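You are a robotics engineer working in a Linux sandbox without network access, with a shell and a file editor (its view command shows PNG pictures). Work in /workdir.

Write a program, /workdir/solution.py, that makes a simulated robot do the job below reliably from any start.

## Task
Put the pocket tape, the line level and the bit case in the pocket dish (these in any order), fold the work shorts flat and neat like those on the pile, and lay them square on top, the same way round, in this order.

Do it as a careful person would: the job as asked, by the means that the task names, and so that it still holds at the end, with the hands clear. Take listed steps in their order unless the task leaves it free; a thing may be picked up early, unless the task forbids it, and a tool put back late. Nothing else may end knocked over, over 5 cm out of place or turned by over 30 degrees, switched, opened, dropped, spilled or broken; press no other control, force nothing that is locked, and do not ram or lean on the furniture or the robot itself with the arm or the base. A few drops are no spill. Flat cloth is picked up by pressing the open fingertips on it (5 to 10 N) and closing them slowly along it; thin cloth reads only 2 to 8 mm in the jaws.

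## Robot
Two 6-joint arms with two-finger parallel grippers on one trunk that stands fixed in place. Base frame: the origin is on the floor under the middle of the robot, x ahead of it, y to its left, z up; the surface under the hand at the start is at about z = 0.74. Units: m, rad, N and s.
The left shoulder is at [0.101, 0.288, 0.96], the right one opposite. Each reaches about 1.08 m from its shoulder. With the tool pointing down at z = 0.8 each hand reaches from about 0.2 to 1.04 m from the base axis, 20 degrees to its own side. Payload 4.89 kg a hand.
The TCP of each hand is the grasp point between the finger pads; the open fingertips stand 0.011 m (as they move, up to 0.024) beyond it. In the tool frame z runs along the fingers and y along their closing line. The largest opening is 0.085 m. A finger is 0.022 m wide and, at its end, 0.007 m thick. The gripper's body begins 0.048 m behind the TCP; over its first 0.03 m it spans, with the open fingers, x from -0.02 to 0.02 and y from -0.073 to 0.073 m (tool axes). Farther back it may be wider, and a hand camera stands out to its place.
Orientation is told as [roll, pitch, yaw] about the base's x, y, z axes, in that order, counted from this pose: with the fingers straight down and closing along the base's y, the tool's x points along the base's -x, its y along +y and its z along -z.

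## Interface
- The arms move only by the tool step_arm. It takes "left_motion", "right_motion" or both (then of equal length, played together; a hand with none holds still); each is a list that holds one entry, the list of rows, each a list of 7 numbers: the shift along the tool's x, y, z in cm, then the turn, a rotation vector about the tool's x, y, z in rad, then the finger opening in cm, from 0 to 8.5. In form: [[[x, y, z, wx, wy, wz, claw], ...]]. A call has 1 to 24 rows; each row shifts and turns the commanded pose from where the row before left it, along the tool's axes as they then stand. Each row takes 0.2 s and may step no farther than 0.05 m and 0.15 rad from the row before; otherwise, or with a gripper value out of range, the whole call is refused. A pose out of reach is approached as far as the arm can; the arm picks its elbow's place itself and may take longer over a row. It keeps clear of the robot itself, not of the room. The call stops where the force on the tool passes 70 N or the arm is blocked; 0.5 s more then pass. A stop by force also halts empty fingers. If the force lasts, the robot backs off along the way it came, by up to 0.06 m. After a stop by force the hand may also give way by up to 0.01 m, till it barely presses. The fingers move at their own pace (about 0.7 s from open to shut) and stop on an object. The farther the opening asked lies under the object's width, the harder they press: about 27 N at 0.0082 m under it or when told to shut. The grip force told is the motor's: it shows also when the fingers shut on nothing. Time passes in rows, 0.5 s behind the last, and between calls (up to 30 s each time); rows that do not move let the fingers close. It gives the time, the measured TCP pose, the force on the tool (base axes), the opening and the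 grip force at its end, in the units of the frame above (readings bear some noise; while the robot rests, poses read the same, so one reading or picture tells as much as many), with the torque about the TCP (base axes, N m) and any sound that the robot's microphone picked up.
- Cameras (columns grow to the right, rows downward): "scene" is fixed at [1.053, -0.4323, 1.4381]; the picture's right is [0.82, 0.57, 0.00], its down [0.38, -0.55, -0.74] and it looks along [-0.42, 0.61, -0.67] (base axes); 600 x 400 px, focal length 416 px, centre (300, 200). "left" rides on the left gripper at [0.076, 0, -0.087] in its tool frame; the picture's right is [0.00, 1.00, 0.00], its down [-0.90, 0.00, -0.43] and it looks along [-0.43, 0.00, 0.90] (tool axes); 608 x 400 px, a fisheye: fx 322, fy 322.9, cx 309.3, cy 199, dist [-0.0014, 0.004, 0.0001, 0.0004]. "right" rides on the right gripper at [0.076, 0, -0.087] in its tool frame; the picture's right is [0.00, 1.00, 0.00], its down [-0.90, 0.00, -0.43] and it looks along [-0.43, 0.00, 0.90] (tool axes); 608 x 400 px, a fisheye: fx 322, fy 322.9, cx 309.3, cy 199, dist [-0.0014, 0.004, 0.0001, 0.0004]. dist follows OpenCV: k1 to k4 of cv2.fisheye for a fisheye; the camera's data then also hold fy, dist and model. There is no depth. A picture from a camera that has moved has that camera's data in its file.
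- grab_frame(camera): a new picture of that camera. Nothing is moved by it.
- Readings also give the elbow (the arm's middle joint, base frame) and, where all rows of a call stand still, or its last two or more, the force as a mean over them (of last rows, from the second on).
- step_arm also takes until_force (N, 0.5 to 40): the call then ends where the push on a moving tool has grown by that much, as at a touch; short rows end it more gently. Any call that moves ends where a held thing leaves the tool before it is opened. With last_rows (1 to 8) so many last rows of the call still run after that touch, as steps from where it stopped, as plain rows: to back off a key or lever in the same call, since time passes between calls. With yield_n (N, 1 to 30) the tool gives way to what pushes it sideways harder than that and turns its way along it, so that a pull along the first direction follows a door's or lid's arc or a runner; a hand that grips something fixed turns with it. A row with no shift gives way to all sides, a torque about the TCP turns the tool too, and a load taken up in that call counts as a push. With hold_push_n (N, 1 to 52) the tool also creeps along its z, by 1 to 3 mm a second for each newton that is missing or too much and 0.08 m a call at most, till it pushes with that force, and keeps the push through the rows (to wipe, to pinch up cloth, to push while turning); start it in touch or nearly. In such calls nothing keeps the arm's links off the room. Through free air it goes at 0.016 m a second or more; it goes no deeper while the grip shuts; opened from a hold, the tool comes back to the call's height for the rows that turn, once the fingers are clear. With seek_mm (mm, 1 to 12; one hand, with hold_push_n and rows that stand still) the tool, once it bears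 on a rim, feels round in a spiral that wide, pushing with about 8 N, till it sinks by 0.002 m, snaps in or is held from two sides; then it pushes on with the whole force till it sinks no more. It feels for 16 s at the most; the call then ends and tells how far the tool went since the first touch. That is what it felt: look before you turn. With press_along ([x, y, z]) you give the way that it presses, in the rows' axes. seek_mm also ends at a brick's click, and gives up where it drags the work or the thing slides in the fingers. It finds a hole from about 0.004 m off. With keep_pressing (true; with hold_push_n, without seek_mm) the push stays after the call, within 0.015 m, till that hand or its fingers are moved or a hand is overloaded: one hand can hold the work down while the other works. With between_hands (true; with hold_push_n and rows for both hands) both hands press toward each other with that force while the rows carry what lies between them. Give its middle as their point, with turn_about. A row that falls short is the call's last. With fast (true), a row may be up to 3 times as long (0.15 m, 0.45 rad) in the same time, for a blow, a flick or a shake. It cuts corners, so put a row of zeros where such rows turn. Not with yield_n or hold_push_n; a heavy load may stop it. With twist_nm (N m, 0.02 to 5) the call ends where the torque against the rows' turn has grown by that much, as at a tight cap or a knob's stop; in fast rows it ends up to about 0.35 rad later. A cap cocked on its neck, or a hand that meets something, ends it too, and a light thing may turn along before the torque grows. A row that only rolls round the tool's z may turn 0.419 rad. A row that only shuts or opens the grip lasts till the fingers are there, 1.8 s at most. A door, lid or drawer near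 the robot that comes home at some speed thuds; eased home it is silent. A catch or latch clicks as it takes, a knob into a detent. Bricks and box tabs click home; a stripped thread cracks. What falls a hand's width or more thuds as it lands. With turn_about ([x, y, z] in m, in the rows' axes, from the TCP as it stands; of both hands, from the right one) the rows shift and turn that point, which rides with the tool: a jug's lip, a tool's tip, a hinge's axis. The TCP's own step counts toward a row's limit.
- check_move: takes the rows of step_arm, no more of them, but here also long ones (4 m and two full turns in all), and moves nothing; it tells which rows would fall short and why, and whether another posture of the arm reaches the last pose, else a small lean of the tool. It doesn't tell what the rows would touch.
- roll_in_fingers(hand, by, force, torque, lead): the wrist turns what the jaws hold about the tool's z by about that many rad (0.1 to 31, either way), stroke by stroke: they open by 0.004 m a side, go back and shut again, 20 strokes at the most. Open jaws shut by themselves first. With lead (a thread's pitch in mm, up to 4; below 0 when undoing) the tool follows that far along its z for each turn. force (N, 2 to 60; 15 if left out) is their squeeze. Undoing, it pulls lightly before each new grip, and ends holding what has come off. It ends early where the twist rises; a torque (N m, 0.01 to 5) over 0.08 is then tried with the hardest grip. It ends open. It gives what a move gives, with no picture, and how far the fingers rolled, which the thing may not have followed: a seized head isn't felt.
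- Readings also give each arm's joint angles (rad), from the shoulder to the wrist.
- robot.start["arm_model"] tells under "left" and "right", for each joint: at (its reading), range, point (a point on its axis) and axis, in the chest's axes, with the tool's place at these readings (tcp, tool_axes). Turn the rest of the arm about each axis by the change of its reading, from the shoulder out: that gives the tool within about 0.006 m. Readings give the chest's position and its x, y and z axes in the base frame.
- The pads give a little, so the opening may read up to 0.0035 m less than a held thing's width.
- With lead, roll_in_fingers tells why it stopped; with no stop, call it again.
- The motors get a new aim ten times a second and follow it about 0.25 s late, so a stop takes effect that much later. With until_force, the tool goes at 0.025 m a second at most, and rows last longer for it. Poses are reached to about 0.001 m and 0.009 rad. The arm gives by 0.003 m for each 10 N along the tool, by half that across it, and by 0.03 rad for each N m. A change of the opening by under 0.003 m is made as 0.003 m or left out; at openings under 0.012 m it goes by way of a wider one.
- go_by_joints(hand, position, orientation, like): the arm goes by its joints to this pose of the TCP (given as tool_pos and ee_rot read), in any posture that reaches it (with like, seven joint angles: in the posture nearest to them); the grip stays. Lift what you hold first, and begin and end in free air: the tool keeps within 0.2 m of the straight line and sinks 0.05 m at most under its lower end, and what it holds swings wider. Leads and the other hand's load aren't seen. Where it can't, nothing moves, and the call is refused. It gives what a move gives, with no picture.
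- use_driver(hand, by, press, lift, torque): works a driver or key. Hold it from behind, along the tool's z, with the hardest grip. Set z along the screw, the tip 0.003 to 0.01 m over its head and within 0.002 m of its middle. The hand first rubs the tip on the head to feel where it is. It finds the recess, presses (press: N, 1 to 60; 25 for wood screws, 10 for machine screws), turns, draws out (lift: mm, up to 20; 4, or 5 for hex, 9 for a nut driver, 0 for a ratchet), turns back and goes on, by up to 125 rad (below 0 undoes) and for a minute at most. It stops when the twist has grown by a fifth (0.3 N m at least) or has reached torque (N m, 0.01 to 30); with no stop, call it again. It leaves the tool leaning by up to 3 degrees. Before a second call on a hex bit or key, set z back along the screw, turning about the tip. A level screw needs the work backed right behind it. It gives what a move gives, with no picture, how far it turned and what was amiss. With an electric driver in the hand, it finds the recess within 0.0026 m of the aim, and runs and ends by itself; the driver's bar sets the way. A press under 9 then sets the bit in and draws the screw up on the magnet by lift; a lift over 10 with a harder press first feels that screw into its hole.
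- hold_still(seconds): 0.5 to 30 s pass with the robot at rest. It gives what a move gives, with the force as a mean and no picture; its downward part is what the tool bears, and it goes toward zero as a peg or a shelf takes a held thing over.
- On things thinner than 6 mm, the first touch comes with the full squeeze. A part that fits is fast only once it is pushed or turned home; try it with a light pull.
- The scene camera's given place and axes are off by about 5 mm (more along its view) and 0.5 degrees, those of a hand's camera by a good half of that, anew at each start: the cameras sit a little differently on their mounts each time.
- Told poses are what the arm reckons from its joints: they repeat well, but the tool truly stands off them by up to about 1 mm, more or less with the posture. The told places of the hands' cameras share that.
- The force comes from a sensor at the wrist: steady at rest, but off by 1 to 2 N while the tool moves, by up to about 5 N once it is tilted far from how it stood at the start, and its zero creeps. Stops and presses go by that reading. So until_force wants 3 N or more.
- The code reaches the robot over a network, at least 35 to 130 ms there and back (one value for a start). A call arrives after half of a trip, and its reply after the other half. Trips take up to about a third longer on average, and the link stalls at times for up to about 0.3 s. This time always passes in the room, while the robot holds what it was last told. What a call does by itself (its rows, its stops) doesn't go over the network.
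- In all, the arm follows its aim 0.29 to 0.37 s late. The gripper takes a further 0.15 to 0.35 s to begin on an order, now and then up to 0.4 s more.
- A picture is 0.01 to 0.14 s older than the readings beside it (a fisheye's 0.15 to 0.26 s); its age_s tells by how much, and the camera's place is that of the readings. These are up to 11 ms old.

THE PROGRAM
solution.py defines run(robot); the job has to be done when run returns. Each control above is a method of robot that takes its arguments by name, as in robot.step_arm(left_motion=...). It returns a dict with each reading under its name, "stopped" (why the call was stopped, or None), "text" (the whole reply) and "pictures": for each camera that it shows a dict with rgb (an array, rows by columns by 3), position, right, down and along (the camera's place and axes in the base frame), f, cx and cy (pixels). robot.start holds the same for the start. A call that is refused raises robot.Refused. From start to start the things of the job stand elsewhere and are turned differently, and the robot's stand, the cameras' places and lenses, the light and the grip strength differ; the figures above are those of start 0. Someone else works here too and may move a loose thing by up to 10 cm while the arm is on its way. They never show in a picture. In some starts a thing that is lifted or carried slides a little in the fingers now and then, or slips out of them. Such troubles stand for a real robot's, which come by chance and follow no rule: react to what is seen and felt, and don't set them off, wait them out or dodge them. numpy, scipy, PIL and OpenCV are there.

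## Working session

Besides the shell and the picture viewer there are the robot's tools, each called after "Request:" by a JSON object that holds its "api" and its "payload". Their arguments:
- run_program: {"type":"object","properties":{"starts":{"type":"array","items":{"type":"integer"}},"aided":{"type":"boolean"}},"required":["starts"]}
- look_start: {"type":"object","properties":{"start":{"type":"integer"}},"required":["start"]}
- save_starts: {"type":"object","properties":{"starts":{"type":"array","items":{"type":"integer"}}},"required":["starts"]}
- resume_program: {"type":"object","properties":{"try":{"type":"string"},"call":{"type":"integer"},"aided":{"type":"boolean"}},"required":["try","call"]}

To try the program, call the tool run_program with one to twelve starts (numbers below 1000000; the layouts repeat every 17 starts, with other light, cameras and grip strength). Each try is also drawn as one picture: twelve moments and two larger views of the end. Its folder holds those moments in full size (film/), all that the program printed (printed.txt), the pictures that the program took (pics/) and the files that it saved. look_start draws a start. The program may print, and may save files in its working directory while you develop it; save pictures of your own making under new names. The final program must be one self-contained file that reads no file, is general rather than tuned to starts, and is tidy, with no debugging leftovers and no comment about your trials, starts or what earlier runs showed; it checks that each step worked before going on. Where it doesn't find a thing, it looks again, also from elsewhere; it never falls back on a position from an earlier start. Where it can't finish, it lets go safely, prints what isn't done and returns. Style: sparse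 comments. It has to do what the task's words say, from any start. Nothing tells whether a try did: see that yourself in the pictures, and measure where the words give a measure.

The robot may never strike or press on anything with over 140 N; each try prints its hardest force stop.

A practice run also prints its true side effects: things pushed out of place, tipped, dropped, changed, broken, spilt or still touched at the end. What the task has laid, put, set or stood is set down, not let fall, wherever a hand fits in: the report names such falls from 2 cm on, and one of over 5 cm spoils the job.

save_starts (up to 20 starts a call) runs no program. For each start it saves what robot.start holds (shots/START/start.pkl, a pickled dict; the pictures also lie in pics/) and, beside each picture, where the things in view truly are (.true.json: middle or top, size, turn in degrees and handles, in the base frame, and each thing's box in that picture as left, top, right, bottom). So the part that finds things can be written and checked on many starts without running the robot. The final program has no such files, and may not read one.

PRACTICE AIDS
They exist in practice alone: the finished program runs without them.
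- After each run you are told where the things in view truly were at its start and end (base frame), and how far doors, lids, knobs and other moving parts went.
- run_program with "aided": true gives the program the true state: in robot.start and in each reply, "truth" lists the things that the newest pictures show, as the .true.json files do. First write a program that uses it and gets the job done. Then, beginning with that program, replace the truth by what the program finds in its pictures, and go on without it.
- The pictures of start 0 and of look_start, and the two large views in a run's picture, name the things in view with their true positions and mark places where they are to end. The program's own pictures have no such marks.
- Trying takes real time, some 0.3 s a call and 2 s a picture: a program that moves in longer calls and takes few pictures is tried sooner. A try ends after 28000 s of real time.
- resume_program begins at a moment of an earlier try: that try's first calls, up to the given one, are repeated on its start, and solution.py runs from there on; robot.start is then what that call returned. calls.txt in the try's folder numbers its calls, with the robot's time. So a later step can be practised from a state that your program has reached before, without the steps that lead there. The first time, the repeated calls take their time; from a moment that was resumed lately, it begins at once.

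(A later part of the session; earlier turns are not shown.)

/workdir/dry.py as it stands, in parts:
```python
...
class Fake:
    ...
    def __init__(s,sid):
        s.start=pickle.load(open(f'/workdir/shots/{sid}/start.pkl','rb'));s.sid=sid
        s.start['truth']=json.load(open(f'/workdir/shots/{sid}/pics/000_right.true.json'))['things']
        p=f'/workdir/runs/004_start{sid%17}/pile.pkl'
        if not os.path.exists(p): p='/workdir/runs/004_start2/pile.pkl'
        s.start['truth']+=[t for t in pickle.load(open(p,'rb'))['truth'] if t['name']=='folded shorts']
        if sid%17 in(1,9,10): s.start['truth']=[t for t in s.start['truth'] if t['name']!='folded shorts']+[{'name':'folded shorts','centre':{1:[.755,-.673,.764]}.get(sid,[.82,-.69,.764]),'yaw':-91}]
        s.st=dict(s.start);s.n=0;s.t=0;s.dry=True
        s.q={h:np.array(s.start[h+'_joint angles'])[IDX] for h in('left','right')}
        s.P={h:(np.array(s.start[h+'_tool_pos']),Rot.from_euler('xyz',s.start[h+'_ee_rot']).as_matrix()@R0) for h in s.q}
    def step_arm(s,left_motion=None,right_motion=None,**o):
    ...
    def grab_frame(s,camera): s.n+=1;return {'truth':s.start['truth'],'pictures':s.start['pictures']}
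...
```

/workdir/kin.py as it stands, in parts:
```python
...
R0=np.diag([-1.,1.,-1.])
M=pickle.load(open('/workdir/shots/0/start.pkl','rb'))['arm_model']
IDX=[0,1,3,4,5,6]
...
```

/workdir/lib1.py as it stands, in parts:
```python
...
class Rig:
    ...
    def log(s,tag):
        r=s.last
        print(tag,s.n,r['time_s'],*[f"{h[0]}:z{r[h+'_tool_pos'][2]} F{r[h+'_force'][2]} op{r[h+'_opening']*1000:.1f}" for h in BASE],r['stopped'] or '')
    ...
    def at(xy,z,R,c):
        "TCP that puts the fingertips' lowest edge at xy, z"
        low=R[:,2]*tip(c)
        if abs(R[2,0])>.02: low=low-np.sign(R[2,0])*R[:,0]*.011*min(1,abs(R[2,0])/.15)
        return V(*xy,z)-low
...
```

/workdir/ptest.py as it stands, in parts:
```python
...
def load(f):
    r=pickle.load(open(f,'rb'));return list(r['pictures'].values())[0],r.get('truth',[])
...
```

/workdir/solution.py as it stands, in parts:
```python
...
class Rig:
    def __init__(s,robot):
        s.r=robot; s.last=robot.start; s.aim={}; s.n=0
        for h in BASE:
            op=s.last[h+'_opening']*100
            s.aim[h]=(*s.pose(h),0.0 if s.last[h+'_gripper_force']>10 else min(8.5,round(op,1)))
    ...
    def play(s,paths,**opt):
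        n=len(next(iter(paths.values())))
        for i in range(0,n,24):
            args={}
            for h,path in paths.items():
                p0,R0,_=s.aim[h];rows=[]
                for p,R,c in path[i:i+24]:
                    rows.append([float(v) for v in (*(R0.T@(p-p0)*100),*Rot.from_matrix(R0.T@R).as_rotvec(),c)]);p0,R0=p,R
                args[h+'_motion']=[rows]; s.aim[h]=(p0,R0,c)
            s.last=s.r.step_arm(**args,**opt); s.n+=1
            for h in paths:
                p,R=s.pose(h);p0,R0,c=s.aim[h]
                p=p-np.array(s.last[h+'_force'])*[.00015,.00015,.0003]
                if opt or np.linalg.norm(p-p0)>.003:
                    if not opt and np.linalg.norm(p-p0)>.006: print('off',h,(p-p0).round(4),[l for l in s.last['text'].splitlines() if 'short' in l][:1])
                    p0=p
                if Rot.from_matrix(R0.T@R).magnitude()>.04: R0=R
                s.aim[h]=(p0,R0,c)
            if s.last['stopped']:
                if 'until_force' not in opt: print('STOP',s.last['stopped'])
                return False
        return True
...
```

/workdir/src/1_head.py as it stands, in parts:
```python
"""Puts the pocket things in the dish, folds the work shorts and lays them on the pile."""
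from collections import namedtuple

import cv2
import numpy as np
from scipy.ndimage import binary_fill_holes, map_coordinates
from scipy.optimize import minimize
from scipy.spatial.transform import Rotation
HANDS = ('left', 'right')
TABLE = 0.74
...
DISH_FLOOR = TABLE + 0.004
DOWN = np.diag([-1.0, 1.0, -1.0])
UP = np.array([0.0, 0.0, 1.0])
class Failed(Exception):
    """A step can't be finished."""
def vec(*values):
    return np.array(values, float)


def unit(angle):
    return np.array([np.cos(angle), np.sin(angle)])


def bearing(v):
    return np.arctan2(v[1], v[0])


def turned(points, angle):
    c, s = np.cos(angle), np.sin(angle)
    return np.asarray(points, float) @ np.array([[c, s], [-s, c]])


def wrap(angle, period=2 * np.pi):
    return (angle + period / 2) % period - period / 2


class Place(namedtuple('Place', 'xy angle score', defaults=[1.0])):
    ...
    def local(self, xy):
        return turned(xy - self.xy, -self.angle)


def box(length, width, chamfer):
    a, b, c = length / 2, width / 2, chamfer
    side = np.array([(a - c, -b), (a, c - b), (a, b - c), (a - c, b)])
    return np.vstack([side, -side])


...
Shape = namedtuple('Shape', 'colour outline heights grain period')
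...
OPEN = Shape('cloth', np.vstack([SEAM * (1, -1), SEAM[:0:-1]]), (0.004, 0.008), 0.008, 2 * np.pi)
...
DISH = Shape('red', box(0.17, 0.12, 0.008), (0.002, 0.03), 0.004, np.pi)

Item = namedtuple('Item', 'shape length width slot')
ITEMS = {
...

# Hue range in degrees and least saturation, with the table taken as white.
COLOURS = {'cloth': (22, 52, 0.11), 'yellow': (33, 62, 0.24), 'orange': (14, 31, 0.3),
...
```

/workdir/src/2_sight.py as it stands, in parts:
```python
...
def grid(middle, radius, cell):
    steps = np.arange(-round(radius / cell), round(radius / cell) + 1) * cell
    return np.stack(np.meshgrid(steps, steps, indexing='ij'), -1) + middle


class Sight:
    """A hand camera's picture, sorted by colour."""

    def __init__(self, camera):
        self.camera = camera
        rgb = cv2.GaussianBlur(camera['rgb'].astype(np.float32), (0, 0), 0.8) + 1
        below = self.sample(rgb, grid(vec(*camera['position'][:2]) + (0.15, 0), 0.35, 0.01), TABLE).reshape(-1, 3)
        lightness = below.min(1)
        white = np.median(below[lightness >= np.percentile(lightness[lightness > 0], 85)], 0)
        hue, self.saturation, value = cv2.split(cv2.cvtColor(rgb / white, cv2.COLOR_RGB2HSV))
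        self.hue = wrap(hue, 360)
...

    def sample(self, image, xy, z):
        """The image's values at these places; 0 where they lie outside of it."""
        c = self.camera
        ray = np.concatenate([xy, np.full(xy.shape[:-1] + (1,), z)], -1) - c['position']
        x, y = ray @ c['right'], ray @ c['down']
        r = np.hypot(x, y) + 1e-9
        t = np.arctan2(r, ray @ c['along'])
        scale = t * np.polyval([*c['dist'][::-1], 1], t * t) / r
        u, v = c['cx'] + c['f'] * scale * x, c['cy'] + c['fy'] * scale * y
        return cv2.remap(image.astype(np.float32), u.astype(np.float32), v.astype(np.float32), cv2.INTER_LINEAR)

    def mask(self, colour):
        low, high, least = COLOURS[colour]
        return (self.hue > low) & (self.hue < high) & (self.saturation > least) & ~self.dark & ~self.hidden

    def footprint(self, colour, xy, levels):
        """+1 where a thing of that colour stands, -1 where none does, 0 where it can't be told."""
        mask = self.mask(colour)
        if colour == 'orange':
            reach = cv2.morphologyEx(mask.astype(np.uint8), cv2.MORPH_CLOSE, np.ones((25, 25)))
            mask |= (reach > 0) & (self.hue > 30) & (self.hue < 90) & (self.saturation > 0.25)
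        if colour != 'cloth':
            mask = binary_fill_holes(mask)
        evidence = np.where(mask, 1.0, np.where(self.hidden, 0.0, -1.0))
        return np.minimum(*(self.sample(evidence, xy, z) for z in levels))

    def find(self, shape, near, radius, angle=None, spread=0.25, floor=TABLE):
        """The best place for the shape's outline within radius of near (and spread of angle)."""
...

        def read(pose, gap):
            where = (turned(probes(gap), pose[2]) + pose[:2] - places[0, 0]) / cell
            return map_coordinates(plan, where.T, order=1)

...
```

View /workdir/v/a.png

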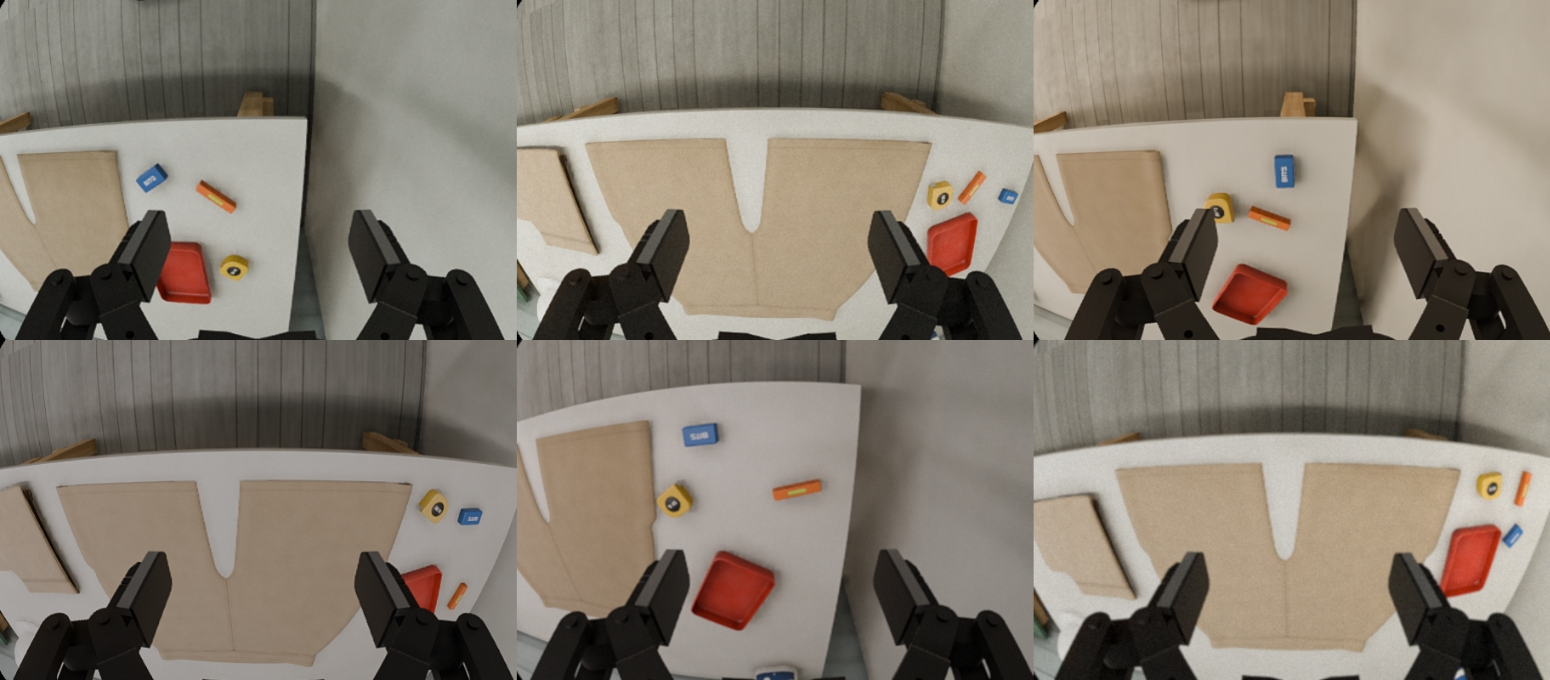

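```bash
cd /workdir && cat > ftest.py <<'E'
import pickle,json,glob
exec(open('src/1_head.py').read()+open('src/2_sight.py').read())
def tips(st,h):
    c=st['pictures'][h];s=Sight(c);p=np.array(st[h+'_tool_pos']);R=Rotation.from_euler('xyz',st[h+'_ee_rot']).as_matrix()@DOWN
    g=grid(vec(0,0),.06,.0004)
    # plane through the fingertips, tool frame -> world xy (tool is upright)
    xy=p[:2]+g@R[:2,:2].T
    v=s.sample(cv2.GaussianBlur(c['rgb'].astype(np.float32).max(2),(0,0),.8),xy,p[2]-.011)
    return s,g,v
if __name__=='__main__':
  ims=[]
  for sid in range(0,8):
    st=pickle.load(open(f'shots/{sid}/start.pkl','rb'))
    s,g,v=tips(st,'right');ims.append(v.astype(np.uint8))
  cv2.imwrite('v/a.png',np.vstack([np.hstack(ims[:4]),np.hstack(ims[4:])]))
E
python3 ftest.py
```

```text
(no output)
```

View /workdir/v/a.png

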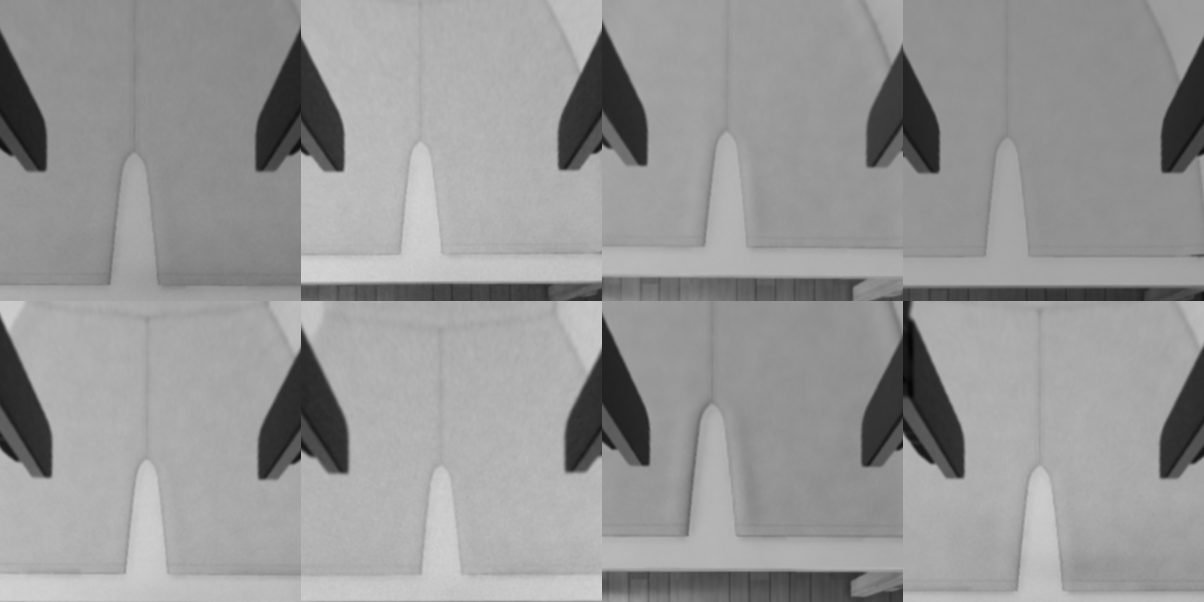

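```bash
cd /workdir && cat > ftest2.py <<'E'
exec(open('ftest.py').read().split("if __name__")[0])
rows=[]
for sid in range(37):
    st=pickle.load(open(f'shots/{sid}/start.pkl','rb'))
    s,g,v=tips(st,'right')
    d=v<.55*np.percentile(v,70)
    d&=(abs(g[...,1])>.03)
    o=[]
    for sg in(-1,1):
        m=d&(sg*g[...,1]>0)&(sg*g[...,1]<.052)
        o.append((g[m][:,0].max(),sg*(sg*g[m][:,1]).min()))
    o=np.array(o);off=o.mean(0)-(.011,0)
    t=[t for t in json.load(open(f'shots/{sid}/pics/000_right.true.json'))['things'] if t['name']=='work shorts'][0]
    p=s.find(OPEN,vec(.7,-.15),.25,0,.6)
    e=p.at(.2,0)-(.82,t['neck'][1])
    off=off*(-1,1)
    rows.append([*off,*e,p.angle]);print(sid,(np.array(rows[-1])*1e3).round(1),round(p.score,2),((o[0]-o[1])*1e3).round(1))
A=np.array(rows)*1e3
for k in(0,1):
    c=np.polyfit(A[:,k],A[:,k+2],1);print(k,'mean off',A[:,k].mean().round(2),'raw sd',A[:,k+2].std().round(2),'fit',c.round(2),'res',(A[:,k+2]-np.polyval(c,A[:,k])).std().round(2),abs(A[:,k+2]-np.polyval(c,A[:,k])).max().round(1))
E
python3 ftest2.py
```

```text
0 [ 3.   0.4 -0.   3.  -0. ] 0.99 [  0. -84.]
1 [-49.    0.   -4.    0.6  -0. ] 0.99 [  0. -60.]
2 [-45.   -3.6  -1.3   5.5   9.4] 0.95 [ -8.  -67.2]
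3 [-49.    0.   -6.   -1.   -0.1] 0.99 [  0. -60.]
4 [ 0.6  1.8 -6.  -0.7  7.1] 0.98 [ -0.8 -82.8]
5 [ 2.8  2.  -4.   2.  -0.1] 0.99 [  0.4 -87.2]
6 [-46.6  -1.4   2.7   2.3   5.5] 1.0 [ -4.8 -62.8]
7 [ 0.6  3.4  0.   3.4 -0. ] 0.97 [  0.  -78.8]
8 [-48.8  -0.2   1.8   2.1   7.4] 0.98 [ -0.4 -60.4]
9 [-49.    0.   -0.    3.2   0.1] 0.99 [  0. -60.]
10 [ 3.  -3.6 -3.9 -5.1 -0.3] 0.99 [  0.  -88.8]
11 [-49.    0.   -4.7   5.1   3. ] 0.99 [  0. -60.]
12 [ 0.2  0.4 -8.   1.8 -0. ] 1.0 [  0.  -86.4]
13 [ 2.6 -1.4 -1.7 -1.7  2.7] 0.99 [  0.  -87.6]
14 [-49.    0.    0.    1.8  -0. ] 0.99 [  0. -60.]
15 [-49.    0.   -4.    2.6  -0. ] 0.99 [  0. -60.]
16 [-49.    0.   -3.7  -1.4   1.8] 0.99 [  0. -60.]
17 [ 1.6 -0.2 -3.1 -3.  -7.2] 0.98 [  0.4 -82.8]
18 [ 1.  -4.4 -4.  -5.5  0.1] 1.0 [  0.  -86.4]
19 [ 3.4  0.6  0.  -0.3 -0. ] 0.97 [  0.  -90.8]
20 [-47.4  -1.6  -5.3   2.1   9.1] 0.99 [ -3.2 -63.2]
21 [-49.    0.   -7.4   2.   -1.8] 0.99 [  0. -60.]
22 [ 3.4  1.  -2.5  0.5  6. ] 0.99 [  0.  -85.2]
23 [ 2.   0.6 -4.  -1.4  0. ] 1.0 [ -0.4 -86. ]
24 [-49.    0.    4.5   0.    4.2] 1.0 [  0. -60.]
25 [-49.    0.   -4.   -1.4   0. ] 0.99 [  0. -60.]
26 [-24.   -7.4  -5.4  -4.2   4.7] 0.97 [-50.  -82.8]
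27 [ 1.8 -1.8 -4.  -0.3 -0. ] 0.99 [  0.  -85.2]
28 [-1.6 -0.2 -7.8  0.2  0.8] 0.99 [ -0.4 -87.6]
29 [-48.8   0.   -0.    1.    0. ] 1.0 [ -0.4 -60. ]
30 [ 3.4 -3.2  0.  -4.2 -0. ] 0.99 [  0.  -87.2]
31 [-45.   -3.8  -2.    0.1   7.6] 0.99 [ -8.  -67.6]
32 [-49.    0.   -6.   -1.4   0. ] 0.99 [  0. -60.]
33 [-45.8  -5.   -4.    1.2  -0.1] 0.95 [ -6.4 -70. ]
34 [-49.    0.    4.    1.4   0. ] 0.98 [  0. -60.]
35 [-49.    0.   -1.2   0.2   9.5] 0.99 [  0. -60.]
36 [-49.    0.    0.    0.5  -0. ] 0.99 [  0. -60.]
0 mean off -27.29 raw sd 3.09 fit [-0.03 -3.25] res 3.03 6.5
1 mean off -0.75 raw sd 2.53 fit [0.51 0.67] res 2.31 6.7
```

```bash
cd /workdir && python3 - <<'E'
s=open('src/2_sight.py').read()
s=s.replace('''class Sight:
    """A hand camera's picture, sorted by colour."""
''','''def sample(camera, image, points):
    """The image's values where the camera sees this 2D array of points; 0 outside of it."""
    ray = points - camera['position']
    x, y = ray @ camera['right'], ray @ camera['down']
    r = np.hypot(x, y) + 1e-9
    t = np.arctan2(r, ray @ camera['along'])
    scale = t * np.polyval([*camera['dist'][::-1], 1], t * t) / r
    u, v = camera['cx'] + camera['f'] * scale * x, camera['cy'] + camera['fy'] * scale * y
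    return cv2.remap(image.astype(np.float32), u.astype(np.float32), v.astype(np.float32), cv2.INTER_LINEAR)


def level(xy, z):
    return np.concatenate([xy, np.full(np.shape(xy)[:-1] + (1,), z)], -1)


def mount_error(camera, tcp, axes):
    """How far the wide open fingertips appear from their true place, in tool axes."""
    shade = np.log(cv2.GaussianBlur(camera['rgb'].max(2).astype(np.float32), (0, 0), 1) + 20)
    shifts = grid((0, 0), 0.008, 0.0002)
    found = []
    for side in (-1, 1):
        edge = [(vec(x, side * 0.0425), vec(0, side)) for x in np.linspace(-0.004, 0.008, 5)]
        edge += [(vec(0.011, side * y), vec(-1, 0)) for y in np.linspace(0.044, 0.048, 5)]
        contrast = sum(sign * sample(camera, shade, tcp + level(shifts + p - sign * 0.0006 * inward, 0.011) @ axes.T)
                       for p, inward in edge for sign in (1, -1))
        found.append(shifts.reshape(-1, 2)[contrast.argmax()])
    return vec(*np.mean(found, 0), 0)


class Sight:
    """A hand camera's picture, sorted by colour."""
''')
a=s.index("    def sample(self");b=s.index("    def mask(")
s=s[:a]+'''    def sample(self, image, xy, z):
        return sample(self.camera, image, level(xy, z))

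'''+s[b:]
s=s.replace("return map_coordinates(plan, where.T, order=1)","return map_coordinates(smooth, where.T, prefilter=False)")
s=s.replace("        def read(pose, gap):","        smooth = spline_filter(plan)\n\n        def read(pose, gap):")
open('src/2_sight.py','w').write(s)
h=open('src/1_head.py').read().replace("map_coordinates\n","map_coordinates, spline_filter\n");open('src/1_head.py','w').write(h)
E
cat > ftest2.py <<'E'
import pickle,json,glob
exec(open('src/1_head.py').read()+open('src/2_sight.py').read())
rows=[]
for sid in range(37):
    st=pickle.load(open(f'shots/{sid}/start.pkl','rb'));h='right'
    c=st['pictures'][h];p=np.array(st[h+'_tool_pos']);R=Rotation.from_euler('xyz',st[h+'_ee_rot']).as_matrix()@DOWN
    off=R@mount_error(c,p,R)
    t=[t for t in json.load(open(f'shots/{sid}/pics/000_right.true.json'))['things'] if t['name']=='work shorts'][0]
    p=Sight(c).find(OPEN,vec(.7,-.15),.25,0,.6)
    e=p.at(.2,0)-(.82,t['neck'][1])
    rows.append([*off[:2],*e,p.angle]);print(sid,(np.array(rows[-1])*1e3).round(1),round(p.score,2),end=' | ')
A=np.array(rows)*1e3;print()
for k in(0,1):
    c=np.polyfit(A[:,k],A[:,k+2],1);print(k,'mean off',A[:,k].mean().round(2),'raw sd',A[:,k+2].std().round(2),'fit',c.round(2),'res',(A[:,k+2]-np.polyval(c,A[:,k])).std().round(2),abs(A[:,k+2]-np.polyval(c,A[:,k])).max().round(1))
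print(A[:,4].mean(),A[:,4].std())
E
python3 ftest2.py
```

```text
0 [ 2.8  0.2 -0.8  3.3  3.7] 0.99 | 1 [ 3.1 -0.2 -3.9  0.4 -2.7] 0.99 | 2 [ 4.8  1.8 -1.   5.6  9.5] 0.95 | 3 [ 2.3 -1.2 -6.1 -0.9  0. ] 0.99 | 4 [ 0.4  1.8 -5.8 -0.8  5.1] 0.98 | 5 [ 2.7  2.2 -3.3  1.9 -2.3] 0.99 | 6 [5.3 1.2 2.7 2.1 4.3] 1.0 | 7 [ 0.4  3.4  0.7  3.3 -3.7] 0.97 | 8 [8.  1.3 1.6 2.1 7. ] 0.98 | 9 [ 2.5  0.8 -1.4  3.3  1.2] 0.99 | 10 [ 3.  -3.8 -2.9 -5.3 -2.1] 0.99 | 11 [ 1.5  3.5 -5.3  5.1  3.9] 0.99 | 12 [ 0.   0.3 -8.1  1.6 -2. ] 1.0 | 13 [ 2.6 -1.5 -1.4 -1.9  0.9] 0.99 | 14 [ 2.5  0.5 -0.2  2.   2.5] 0.99 | 15 [ 0.2  1.8 -3.5  2.2 -3.3] 0.99 | 16 [ 1.7 -0.3 -3.3 -1.3  4.1] 0.99 | 17 [ 1.6 -0.3 -2.8 -2.9 -6.9] 0.98 | 18 [ 0.9 -4.5 -4.7 -5.3  2.9] 1.0 | 19 [ 3.6  0.6 -0.1  0.   3.9] 0.97 | 20 [-0.9 -0.4 -4.9  2.   8.6] 0.99 | 21 [-0.2  2.  -6.2  2.  -1.3] 0.99 | 22 [ 3.3  1.  -2.4  0.4  4.7] 0.99 | 23 [ 1.9  0.6 -3.6 -1.3  1.7] 1.0 | 24 [8.  0.2 4.6 0.2 6.9] 1.0 | 25 [ 4.3 -1.7 -3.5 -1.6 -0.4] 0.99 | 26 [ 0.9 -4.5 -5.4 -4.3  2.9] 0.97 | 27 [ 1.8 -1.8 -3.7 -0.4 -0.7] 0.99 | 28 [-1.7 -0.4 -6.9  0.1  1.3] 0.99 | 29 [ 3.7  1.  -0.6  1.7  6.5] 1.0 | 30 [ 3.4 -3.2  0.7 -4.3 -1.6] 1.0 | 31 [ 0.5  0.  -2.2 -0.   6.5] 0.99 | 32 [ 2.  -0.2 -5.8 -1.6 -0.4] 0.99 | 33 [ 3.2  0.4 -3.3  0.6 -5.4] 0.95 | 34 [4.  1.4 2.9 1.5 1.5] 0.98 | 35 [ 3.3  0.5 -0.7  0.1  8.9] 0.99 | 36 [ 3.2  0.5  0.2  0.4 -0.2] 0.99 | 
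0 mean off 2.45 raw sd 2.89 fit [ 1.06 -5.03] res 1.92 5.4
1 mean off 0.08 raw sd 2.54 fit [1.16 0.18] res 1.35 3.3
1.76825128939636 4.014236763304903
```

```bash
cd /workdir && sed -i 's/edge += \[(vec(0.011, side \* y)/edge += [(vec(0.0085, side * y)/; s/np.linspace(-0.004, 0.008, 5)/np.linspace(-0.006, 0.006, 5)/' src/2_sight.py && cat > src/3_arms.py <<'E'


Pose = namedtuple('Pose', 'tcp axes claw', defaults=[None] * 3)


def tool(yaw=0.0, lean=0.0, toward=0.0):
    """Tool axes, turned by yaw, with the fingers leaning toward that bearing."""
    tilt = Rotation.from_rotvec(vec(*unit(toward - np.pi / 2), 0) * lean)
    return (tilt * Rotation.from_euler('z', yaw)).as_matrix() @ DOWN


def finger_length(claw):
    return np.interp(claw, [2, 4, 5, 6, 7, 8.5], [0.024, 0.0225, 0.021, 0.019, 0.0165, 0.011])


def touching(xy, z, axes, claw):
    """The pose that has the fingertips' lowest edge at this place."""
    edge = -0.011 * np.clip(axes[2, 0] / 0.15, -1, 1)
    return Pose(vec(*xy, z) - axes @ (edge, 0, finger_length(claw)), axes, claw)


def view(xy, z, yaw=0.0):
    return Pose(vec(*xy, z), tool(yaw, 0.1, yaw + np.pi), WIDE)


class Rig:
    """Both arms, and the pose that each was last told."""

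    def __init__(self, robot):
        self.robot, self.reading = robot, robot.start
        chest = vec(*robot.start['chest position'])
        self.shoulder = {hand: vec(*robot.start['arm_model'][hand]['point'][0][:2], 0) + chest for hand in HANDS}
        self.aim = {hand: Pose(*self.measured(hand), WIDE) for hand in HANDS}
        self.mount = {}

    def measured(self, hand):
        axes = Rotation.from_euler('xyz', self.reading[hand + '_ee_rot']).as_matrix() @ DOWN
        return vec(*self.reading[hand + '_tool_pos']), axes

    def opening(self, hand):
        return self.reading[hand + '_opening']

    def tips(self, hand):
        tcp, axes, claw = self.aim[hand]
        return tcp + axes[:, 2] * finger_length(max(claw, self.opening(hand) * 100))

    def stretch(self, hand, pose):
        """The distance that the upper arm and forearm have to span."""
        fingers = pose.axes[:, 2]
        wrist = pose.tcp - 0.242 * fingers - self.shoulder[hand]
        far = np.hypot(*wrist[:2])
        pan = bearing(wrist) + np.arcsin(0.133 / far) * (1 if hand == 'left' else -1)
        pitch = np.arctan2(fingers[:2] @ unit(pan), -fingers[2])
        return np.hypot(np.sqrt(far ** 2 - 0.133 ** 2) - 0.1 * np.cos(pitch), wrist[2] - 0.1 * np.sin(pitch))

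    def reach(self, hand, xy, z, axes, claw=0.0):
        """The pose with the fingertips at this place, leaning outward as far as the arm needs."""
        outward = bearing(xy - self.shoulder[hand][:2])
        for lean in np.arange(0, 1.2, 0.02):
            leaning = tool(0, lean, outward) @ DOWN @ axes
            pose = Pose(vec(*xy, z) - leaning[:, 2] * finger_length(claw), leaning, claw)
            if self.stretch(hand, pose) < ARM:
                return pose
        raise Failed(f'the {hand} hand does not reach that far')

    def lean_to(self, hand, xy, z, yaw, toward):
        """The most upright axes, leaning toward that bearing only, with which the hand gets there."""
        for lean in np.arange(0, 1.0, 0.02):
            if self.stretch(hand, touching(xy, z, tool(yaw, lean, toward), 0)) < ARM + 0.002:
                return tool(yaw, lean, toward)
        raise Failed(f'the {hand} hand does not reach that far')

    def play(self, paths, **options):
        """Takes each hand through its poses, one a row. Tells whether it ended at a touch."""
        for first in range(0, max(map(len, paths.values())), 24):
            motions = {}
            for hand, path in paths.items():
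                rows = []
                for pose in path[first:first + 24]:
                    tcp, axes, _ = self.aim[hand]
                    turn = Rotation.from_matrix(axes.T @ pose.axes).as_rotvec()
                    rows.append(vec(*100 * axes.T @ (pose.tcp - tcp), *turn, pose.claw).tolist())
                    self.aim[hand] = pose
                motions[hand + '_motion'] = [rows]
            self.reading = self.robot.step_arm(**motions, **options)
            short = max(self.settle(hand, bool(options)) for hand in paths)
            stopped = self.reading['stopped']
            if stopped and 'until_force' in options:
                return True
            if stopped or (short > 0.02 and not options):
                raise Failed(stopped or 'an arm fell short of its aim')
        return False

    def settle(self, hand, by_feel):
        """Takes over the measured pose where the hand did not end at its aim, and tells how far off it was."""
        tcp, axes = self.measured(hand)
        tcp -= vec(*self.reading[hand + '_force']) * (0.00015, 0.00015, 0.0003)
        aim = self.aim[hand]
        miss = np.linalg.norm(tcp - aim.tcp)
        twist = Rotation.from_matrix(aim.axes.T @ axes).magnitude()
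        self.aim[hand] = Pose(tcp if by_feel or miss > 0.003 else aim.tcp, axes if twist > 0.04 else aim.axes, aim.claw)
        return miss

    def go(self, ways, step=0.048, **options):
        """Moves the hands together, straight from pose to pose. What a pose leaves out stays as it is."""
        now = {hand: self.aim[hand] for hand in ways}
        paths = {hand: [] for hand in ways}
        for goals in zip_longest(*ways.values(), fillvalue=Pose()):
            goals = {hand: Pose(*(old if new is None else new for old, new in zip(now[hand], goal)))
                     for hand, goal in zip(ways, goals)}
            shifts = {hand: goals[hand].tcp - now[hand].tcp for hand in ways}
            turns = {hand: Rotation.from_matrix(now[hand].axes.T @ goals[hand].axes).as_rotvec() for hand in ways}
            rows = max(max(np.linalg.norm(shifts[hand]) / step, np.linalg.norm(turns[hand]) / 0.145) for hand in ways)
            for t in np.linspace(0, 1, max(1, int(np.ceil(rows))) + 1)[1:]:
                for hand in ways:
                    axes = now[hand].axes @ Rotation.from_rotvec(turns[hand] * t).as_matrix()
                    paths[hand].append(Pose(now[hand].tcp + shifts[hand] * t, axes, goals[hand].claw))
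            now = goals
        return self.play(paths, **options)

    def move(self, hand, *poses, **options):
        return self.go({hand: poses}, **options)

    def look(self, hand, *poses):
        """Goes through the poses, comes to rest and takes a picture."""
        if poses:
            self.move(hand, *poses, Pose())
        camera = dict(self.robot.grab_frame(camera=hand)['pictures'][hand])
        tcp, axes = self.measured(hand)
        if hand not in self.mount and self.opening(hand) > 0.084:
            self.mount[hand] = mount_error(camera, tcp, axes)
        camera['position'] = camera['position'] - axes @ self.mount.get(hand, np.zeros(3))
        return Sight(camera)

    def search(self, hand, views, name, shape, near, radius, **limits):
        """Looks from one place after another until the thing is seen."""
        for pose in views:
            place = self.look(hand, pose).find(shape, near, radius, **limits)
            if place.score > SEEN:
                return place
        raise Failed(f'cannot find {name}')
E
cat > src/4_items.py <<'E'


ITEM_AREA = vec(0.82, 0.3), 0.3
ITEM_VIEWS = [view((0.78, 0.3), 1.1), view((0.84, 0.2), 1.03), view((0.7, 0.36), 1.05), view((0.74, 0.1), 1.1)]
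GRASP, CARRY = TABLE + 0.003, TABLE + 0.047


def survey(rig):
    """A picture from above, the dish, and the things that are seen."""
    dish, places = None, {}
    for pose in ITEM_VIEWS:
        sight = rig.look('left', pose)
        seen = sight.find(DISH, *ITEM_AREA)
        dish = dish or (seen if seen.score > SEEN else None)
        for name in ITEMS.keys() - places.keys():
            seen = sight.find(ITEMS[name].shape, *ITEM_AREA)
            if seen.score > SEEN:
                places[name] = seen, sight
        if dish and len(places) == len(ITEMS):
            break
    if not dish:
        raise Failed('cannot find the pocket dish')
    return dish, places


def in_dish(item, place, dish):
    corners = np.array([dish.local(place.at(*corner)) for corner in item.shape.outline])
    return (np.abs(corners) < DISH.outline.max(0) + 0.001).all()


def choose_grasp(item, place, sight):
    """The turn, the shift along the thing and the gap beside it that keep the fingers off its neighbours."""
    finger = np.stack(np.meshgrid(np.linspace(-0.015, 0.015, 11), np.linspace(0, 0.013, 6)), -1)
    room = max(0.0, (item.length - item.width) / 4)

    def crowding(grasp):
        turn, shift, gap = grasp
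        tips = np.vstack([(finger + (shift, item.width / 2 + gap)) * (1, side) for side in (-1, 1)])
        return sight.clutter(place.xy + turned(tips, place.angle + turn)).mean() - 5 * gap + 3 * abs(shift)

    return min(product(np.arange(0, np.pi - 0.1, item.shape.period), (0, room, -room), (0.011, 0.008, 0.005)),
               key=crowding)


def over(rig, xy, z, yaw, claw):
    """The left hand's pose at a small thing. Near the wall the wrist leans away from it."""
    away = np.clip((xy[1] - 0.41) / 0.3, 0, 0.2)
    return rig.reach('left', xy, z, tool(yaw, away, np.pi / 2), claw)


def pick(rig, item, place, sight):
    """Takes the thing by its sides, and gives the hand's yaw and how far from the middle it holds it."""
    turn, shift, gap = choose_grasp(item, place, sight)
    yaw = wrap(place.angle + turn, np.pi)
    offset = unit(place.angle + turn) @ unit(yaw) * shift
    claw = 100 * (item.width + 2 * gap)
    close = rig.look('left', over(rig, place.xy, TABLE + 0.08, yaw, WIDE)).find(item.shape, place.xy, 0.02, place.angle)
    if close.score < SEEN or np.linalg.norm(close.xy - place.xy) > 0.012:
        raise Failed('it has been moved')
    yaw += close.angle - place.angle
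    xy = close.xy + offset * unit(yaw)
    grip = over(rig, xy, GRASP, yaw, 100 * item.width)
    rig.move('left', Pose(grip.tcp + 0.035 * UP, grip.axes), Pose(claw=claw))
    rig.move('left', Pose(grip.tcp), step=0.005, until_force=5)
    if rig.aim['left'].tcp[2] > grip.tcp[2] + 0.006:
        raise Failed('the fingers met something')
    rig.move('left', Pose(claw=0), Pose())
    if not 0.6 * item.width < rig.opening('left') < item.width + 0.012:
        raise Failed('the fingers missed it')
    rig.move('left', Pose(grip.tcp + (CARRY - GRASP) * UP), step=0.025)
    return yaw, offset


def put(rig, item, dish, yaw, offset):
    """Sets the held thing down in its part of the dish."""
    def spot(z):
        heading = wrap(dish.angle, np.pi) + item.turn
        heading = yaw + wrap(heading - yaw, np.pi)
        middle = dish.xy + item.slot * unit(wrap(dish.angle, np.pi))
        return over(rig, middle + offset * unit(heading), z, heading, 100 * item.width)._replace(claw=0)

    for _ in range(3):
        rig.move('left', spot(CARRY), Pose(), step=0.035)
        below = rig.look('left').find(DISH, dish.xy, 0.004, dish.angle, 0)
        if below.score > SEEN and np.linalg.norm(below.xy - dish.xy) < 0.01:
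            rig.move('left', spot(DISH_FLOOR - 0.002), step=0.005, until_force=4)
            if rig.tips('left')[2] < DISH_FLOOR + 0.014:
                return
            rig.move('left', spot(CARRY))
        views = [Pose(rig.aim['left'].tcp + (-0.05, 0, 0.12))] + [pose._replace(claw=0) for pose in ITEM_VIEWS]
        dish = rig.search('left', views, 'the pocket dish', DISH, *ITEM_AREA)
    raise Failed('it does not go into the dish')


def set_free(rig, hand):
    """Sets down whatever the hand holds, opens a little and rises."""
    if rig.aim[hand].claw == 0 and rig.opening(hand) > 0.002 and rig.tips(hand)[2] > DISH_FLOOR + 0.014:
        rig.move(hand, Pose(rig.aim[hand].tcp - (rig.tips(hand)[2] - GRASP) * UP), step=0.005, until_force=4)
    rig.move(hand, Pose(claw=min(WIDE, 100 * rig.opening(hand) + 1.2)))
    rig.move(hand, Pose(rig.aim[hand].tcp + max(0.0, TABLE + 0.08 - rig.tips(hand)[2]) * UP))


def fill_dish(rig):
    """Puts the pocket things in the dish, and gives the dish and the names of those that are not in it."""
    tries = dict.fromkeys(ITEMS, 0)
    while True:
        dish, places = survey(rig)
        missing = [name for name in ITEMS if name not in places or not in_dish(ITEMS[name], places[name][0], dish)]
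        name = next((name for name in missing if name in places and tries[name] < 6), None)
        if name is None:
            return dish, missing
        tries[name] += 1
        try:
            put(rig, ITEMS[name], dish, *pick(rig, ITEMS[name], *places[name]))
        except Failed as trouble:
            print(f'Once more with the {name}: {trouble}')
        set_free(rig, 'left')
E
python3 - <<'E'
h=open('/workdir/src/1_head.py').read()
h=h.replace("from collections import namedtuple\n","from collections import namedtuple\nfrom itertools import product, zip_longest\n")
h=h.replace("DOWN = np","WIDE = 8.5\nARM = 0.806\nSEEN = 0.6\nDOWN = np")
a=h.index("Item = namedtuple");b=h.index("# Hue range")
h=h[:a]+'''# Each thing has its slot along the dish and its turn there. The level goes in first, across the middle.
Item = namedtuple('Item', 'shape length width slot turn')
ITEMS = {
    'line level': Item(Shape('orange', box(0.075, 0.016, 0.001), (0.002, 0.018), 0.003, np.pi),
                       0.075, 0.016, 0.0, np.pi / 2),
    'pocket tape': Item(Shape('yellow', box(0.051, 0.048, 0.009), (0.004, 0.022), 0.003, np.pi / 2),
                        0.051, 0.051, -0.045, 0.0),
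    'bit case': Item(Shape('blue', box(0.052, 0.03, 0.001), (0.002, 0.018), 0.003, np.pi),
                     0.052, 0.03, 0.045, 0.0),
}

'''+h[b:]
open('/workdir/src/1_head.py','w').write(h)
s=open('/workdir/src/2_sight.py').read()
s=s.replace('''    def footprint(self''','''    def clutter(self, xy):
        """1 where anything stands on the table, else 0."""
        coloured = (self.saturation > 0.13) & ~self.hidden
        return np.minimum(*(self.sample(coloured, xy, TABLE + height) for height in (0.002, 0.016)))

    def footprint(self''')
open('/workdir/src/2_sight.py','w').write(s)
E
cat > src/6_run.py <<'E'


def run(robot):
    rig = Rig(robot)
    tcp = rig.aim['left'].tcp
    rig.move('left', Pose(vec(max(tcp[0], 0.35), min(tcp[1], 0.33), tcp[2])))
    dish, missing = fill_dish(rig)
    print('missing', missing)
E
: > src/5_cloth.py
cat > src/dbg.py <<'E'


import pickle as _pk, inspect as _in
_run=run;_find=Sight.find;_look=Rig.look;_play=Rig.play
_S={'n':0,'t':None,'log':open('log.txt','w')}
def _log(*a): print(*a,file=_S['log'],flush=True)
def _who(): return '<'.join(f.function for f in _in.stack()[2:7] if f.function not in('go','move','run','look','play','_look2','_play2','<module>'))
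class _Robot:
    def __init__(s,r): s.r=r;s.start=dict(r.start);s.Refused=r.Refused
    def __getattr__(s,k):
        def f(**a):
            o=getattr(s.r,k)(**a);_S['n']+=1;_S['t']=o.get('truth',_S['t']);return o
        return f
def _find2(self,shape,*a,**k):
    p=_find(self,shape,*a,**k)
    nm=[n for n,v in globals().items() if v is shape]+[shape.colour]
    _log('    find',nm[0],p.xy.round(4),round(p.angle,3),round(p.score,2));return p
def _look2(self,hand,*a):
    s=_look(self,hand,*a);w=_who()
    _pk.dump({'pictures':{hand:s.camera},'truth':_S['t'] or [],'who':w,'aim':{h:tuple(v) for h,v in self.aim.items()}},open(f"c{_S['n']:03d}.pkl",'wb'))
    _log(_S['n'],'look',hand,w);return s
def _play2(self,paths,**o):
    try: return _play(self,paths,**o)
    finally:
        r=self.reading
        _log(_S['n'],r['time_s'],_who().split('<')[0],*[f"{h[0]}{np.round(r[h+'_tool_pos'],3).tolist()} F{r[h+'_force'][2]} op{r[h+'_opening']*1000:.1f}" for h in paths],r['stopped'] or '')
Sight.find=_find2;Rig.look=_look2;Rig.play=_play2
def run(robot):
    r=_Robot(robot)
    r.start.setdefault('arm_model',{'left':{'point':[[.06,.42,0]]},'right':{'point':[[.06,-.42,0]]}})
    (globals().get('_main') or _run)(r)
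E
cat > build.sh <<'E'
#!/bin/bash
cd /workdir
cat src/[1-6]_*.py > solution.py
for x in "$@"; do cat src/$x.py >> solution.py; done
python3 -c "compile(open('solution.py').read(),'s','exec')" && wc -l solution.py
E
chmod +x build.sh; ./build.sh dbg; python3 ptest.py | head -3; python3 -c "
import pickle;s=pickle.load(open('shots/11/start.pkl','rb'));print(s['arm_model']['left']['point'][0],s['chest position'],s['left_tool_pos'],s['left_ee_rot'],s['left_joint angles'])
for i in range(37):
    s=pickle.load(open(f'shots/{i}/start.pkl','rb'));print(i,s['left_tool_pos'],end=' ')"
```

```text
512 solution.py
start0 |   0.5  -5.4   0.3 s1.00 |  -0.4  -4.2   0.3 s1.00 |   0.2  -5.4   0.1 s1.00 |   1.1  -4.0   0.2 s1.00 | 0.4
start2 |   0.1   2.8   0.3 s1.00 |   0.7   6.0  -1.1 s1.00 |   0.8   3.2   0.7 s1.00 |   0.2   3.8   0.1 s1.00 | 0.3
start3 |  -3.8  -5.0  -0.6 s1.00 |  -0.9  -2.7   2.0 s1.00 |  -2.7  -4.7   0.6 s1.00 |  -3.0  -3.5   0.3 s1.00 | 0.3
[0.06, 0.42, 0.0] [0.0, 0.0002, 0.96] [0.2791, 0.5678, 0.9782] [0.0, 0.0, 0.0] [-1.124, -0.646, 0.0, 2.419, 1.773, 1.571, -1.124]
0 [0.5427, 0.4292, 1.0553] 1 [0.6325, 0.4799, 0.9821] 2 [0.5435, 0.3615, 1.0487] 3 [0.5031, 0.3187, 1.0735] 4 [0.6547, 0.3306, 1.0612] 5 [0.5074, 0.3201, 1.069] 6 [0.6005, 0.4595, 1.066] 7 [0.5449, 0.2606, 1.0157] 8 [0.5945, 0.4531, 1.027] 9 [0.601, 0.2835, 1.0637] 10 [0.4462, 0.3394, 1.03] 11 [0.2791, 0.5678, 0.9782] 12 [0.6206, 0.3599, 0.9751] 13 [0.5536, 0.3011, 1.08] 14 [0.6989, 0.3356, 1.0336] 15 [0.5999, 0.3831, 1.0655] 16 [0.5105, 0.4736, 1.0475] 17 [0.5648, 0.4207, 1.0676] 18 [0.5664, 0.4219, 1.0181] 19 [0.6553, 0.3602, 1.0655] 20 [0.5293, 0.337, 1.0106] 21 [0.5426, 0.3435, 0.979] 22 [0.5721, 0.3791, 1.0696] 23 [0.5914, 0.4777, 0.9779] 24 [0.6693, 0.3485, 0.9767] 25 [0.5021, 0.4621, 1.0592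] 26 [0.5799, 0.3089, 1.0114] 27 [0.5025, 0.3817, 1.0249] 28 [0.6131, 0.4662, 1.0025] 29 [0.528, 0.2967, 1.0677] 30 [0.5633, 0.3554, 1.0498] 31 [0.5085, 0.3408, 0.9918] 32 [0.6733, 0.3968, 1.0072] 33 [0.6488, 0.4489, 1.0228] 34 [0.5702, 0.4618, 1.0719] 35 [0.5248, 0.3683, 1.0674] 36 [0.7042, 0.3456, 0.9885] 
```

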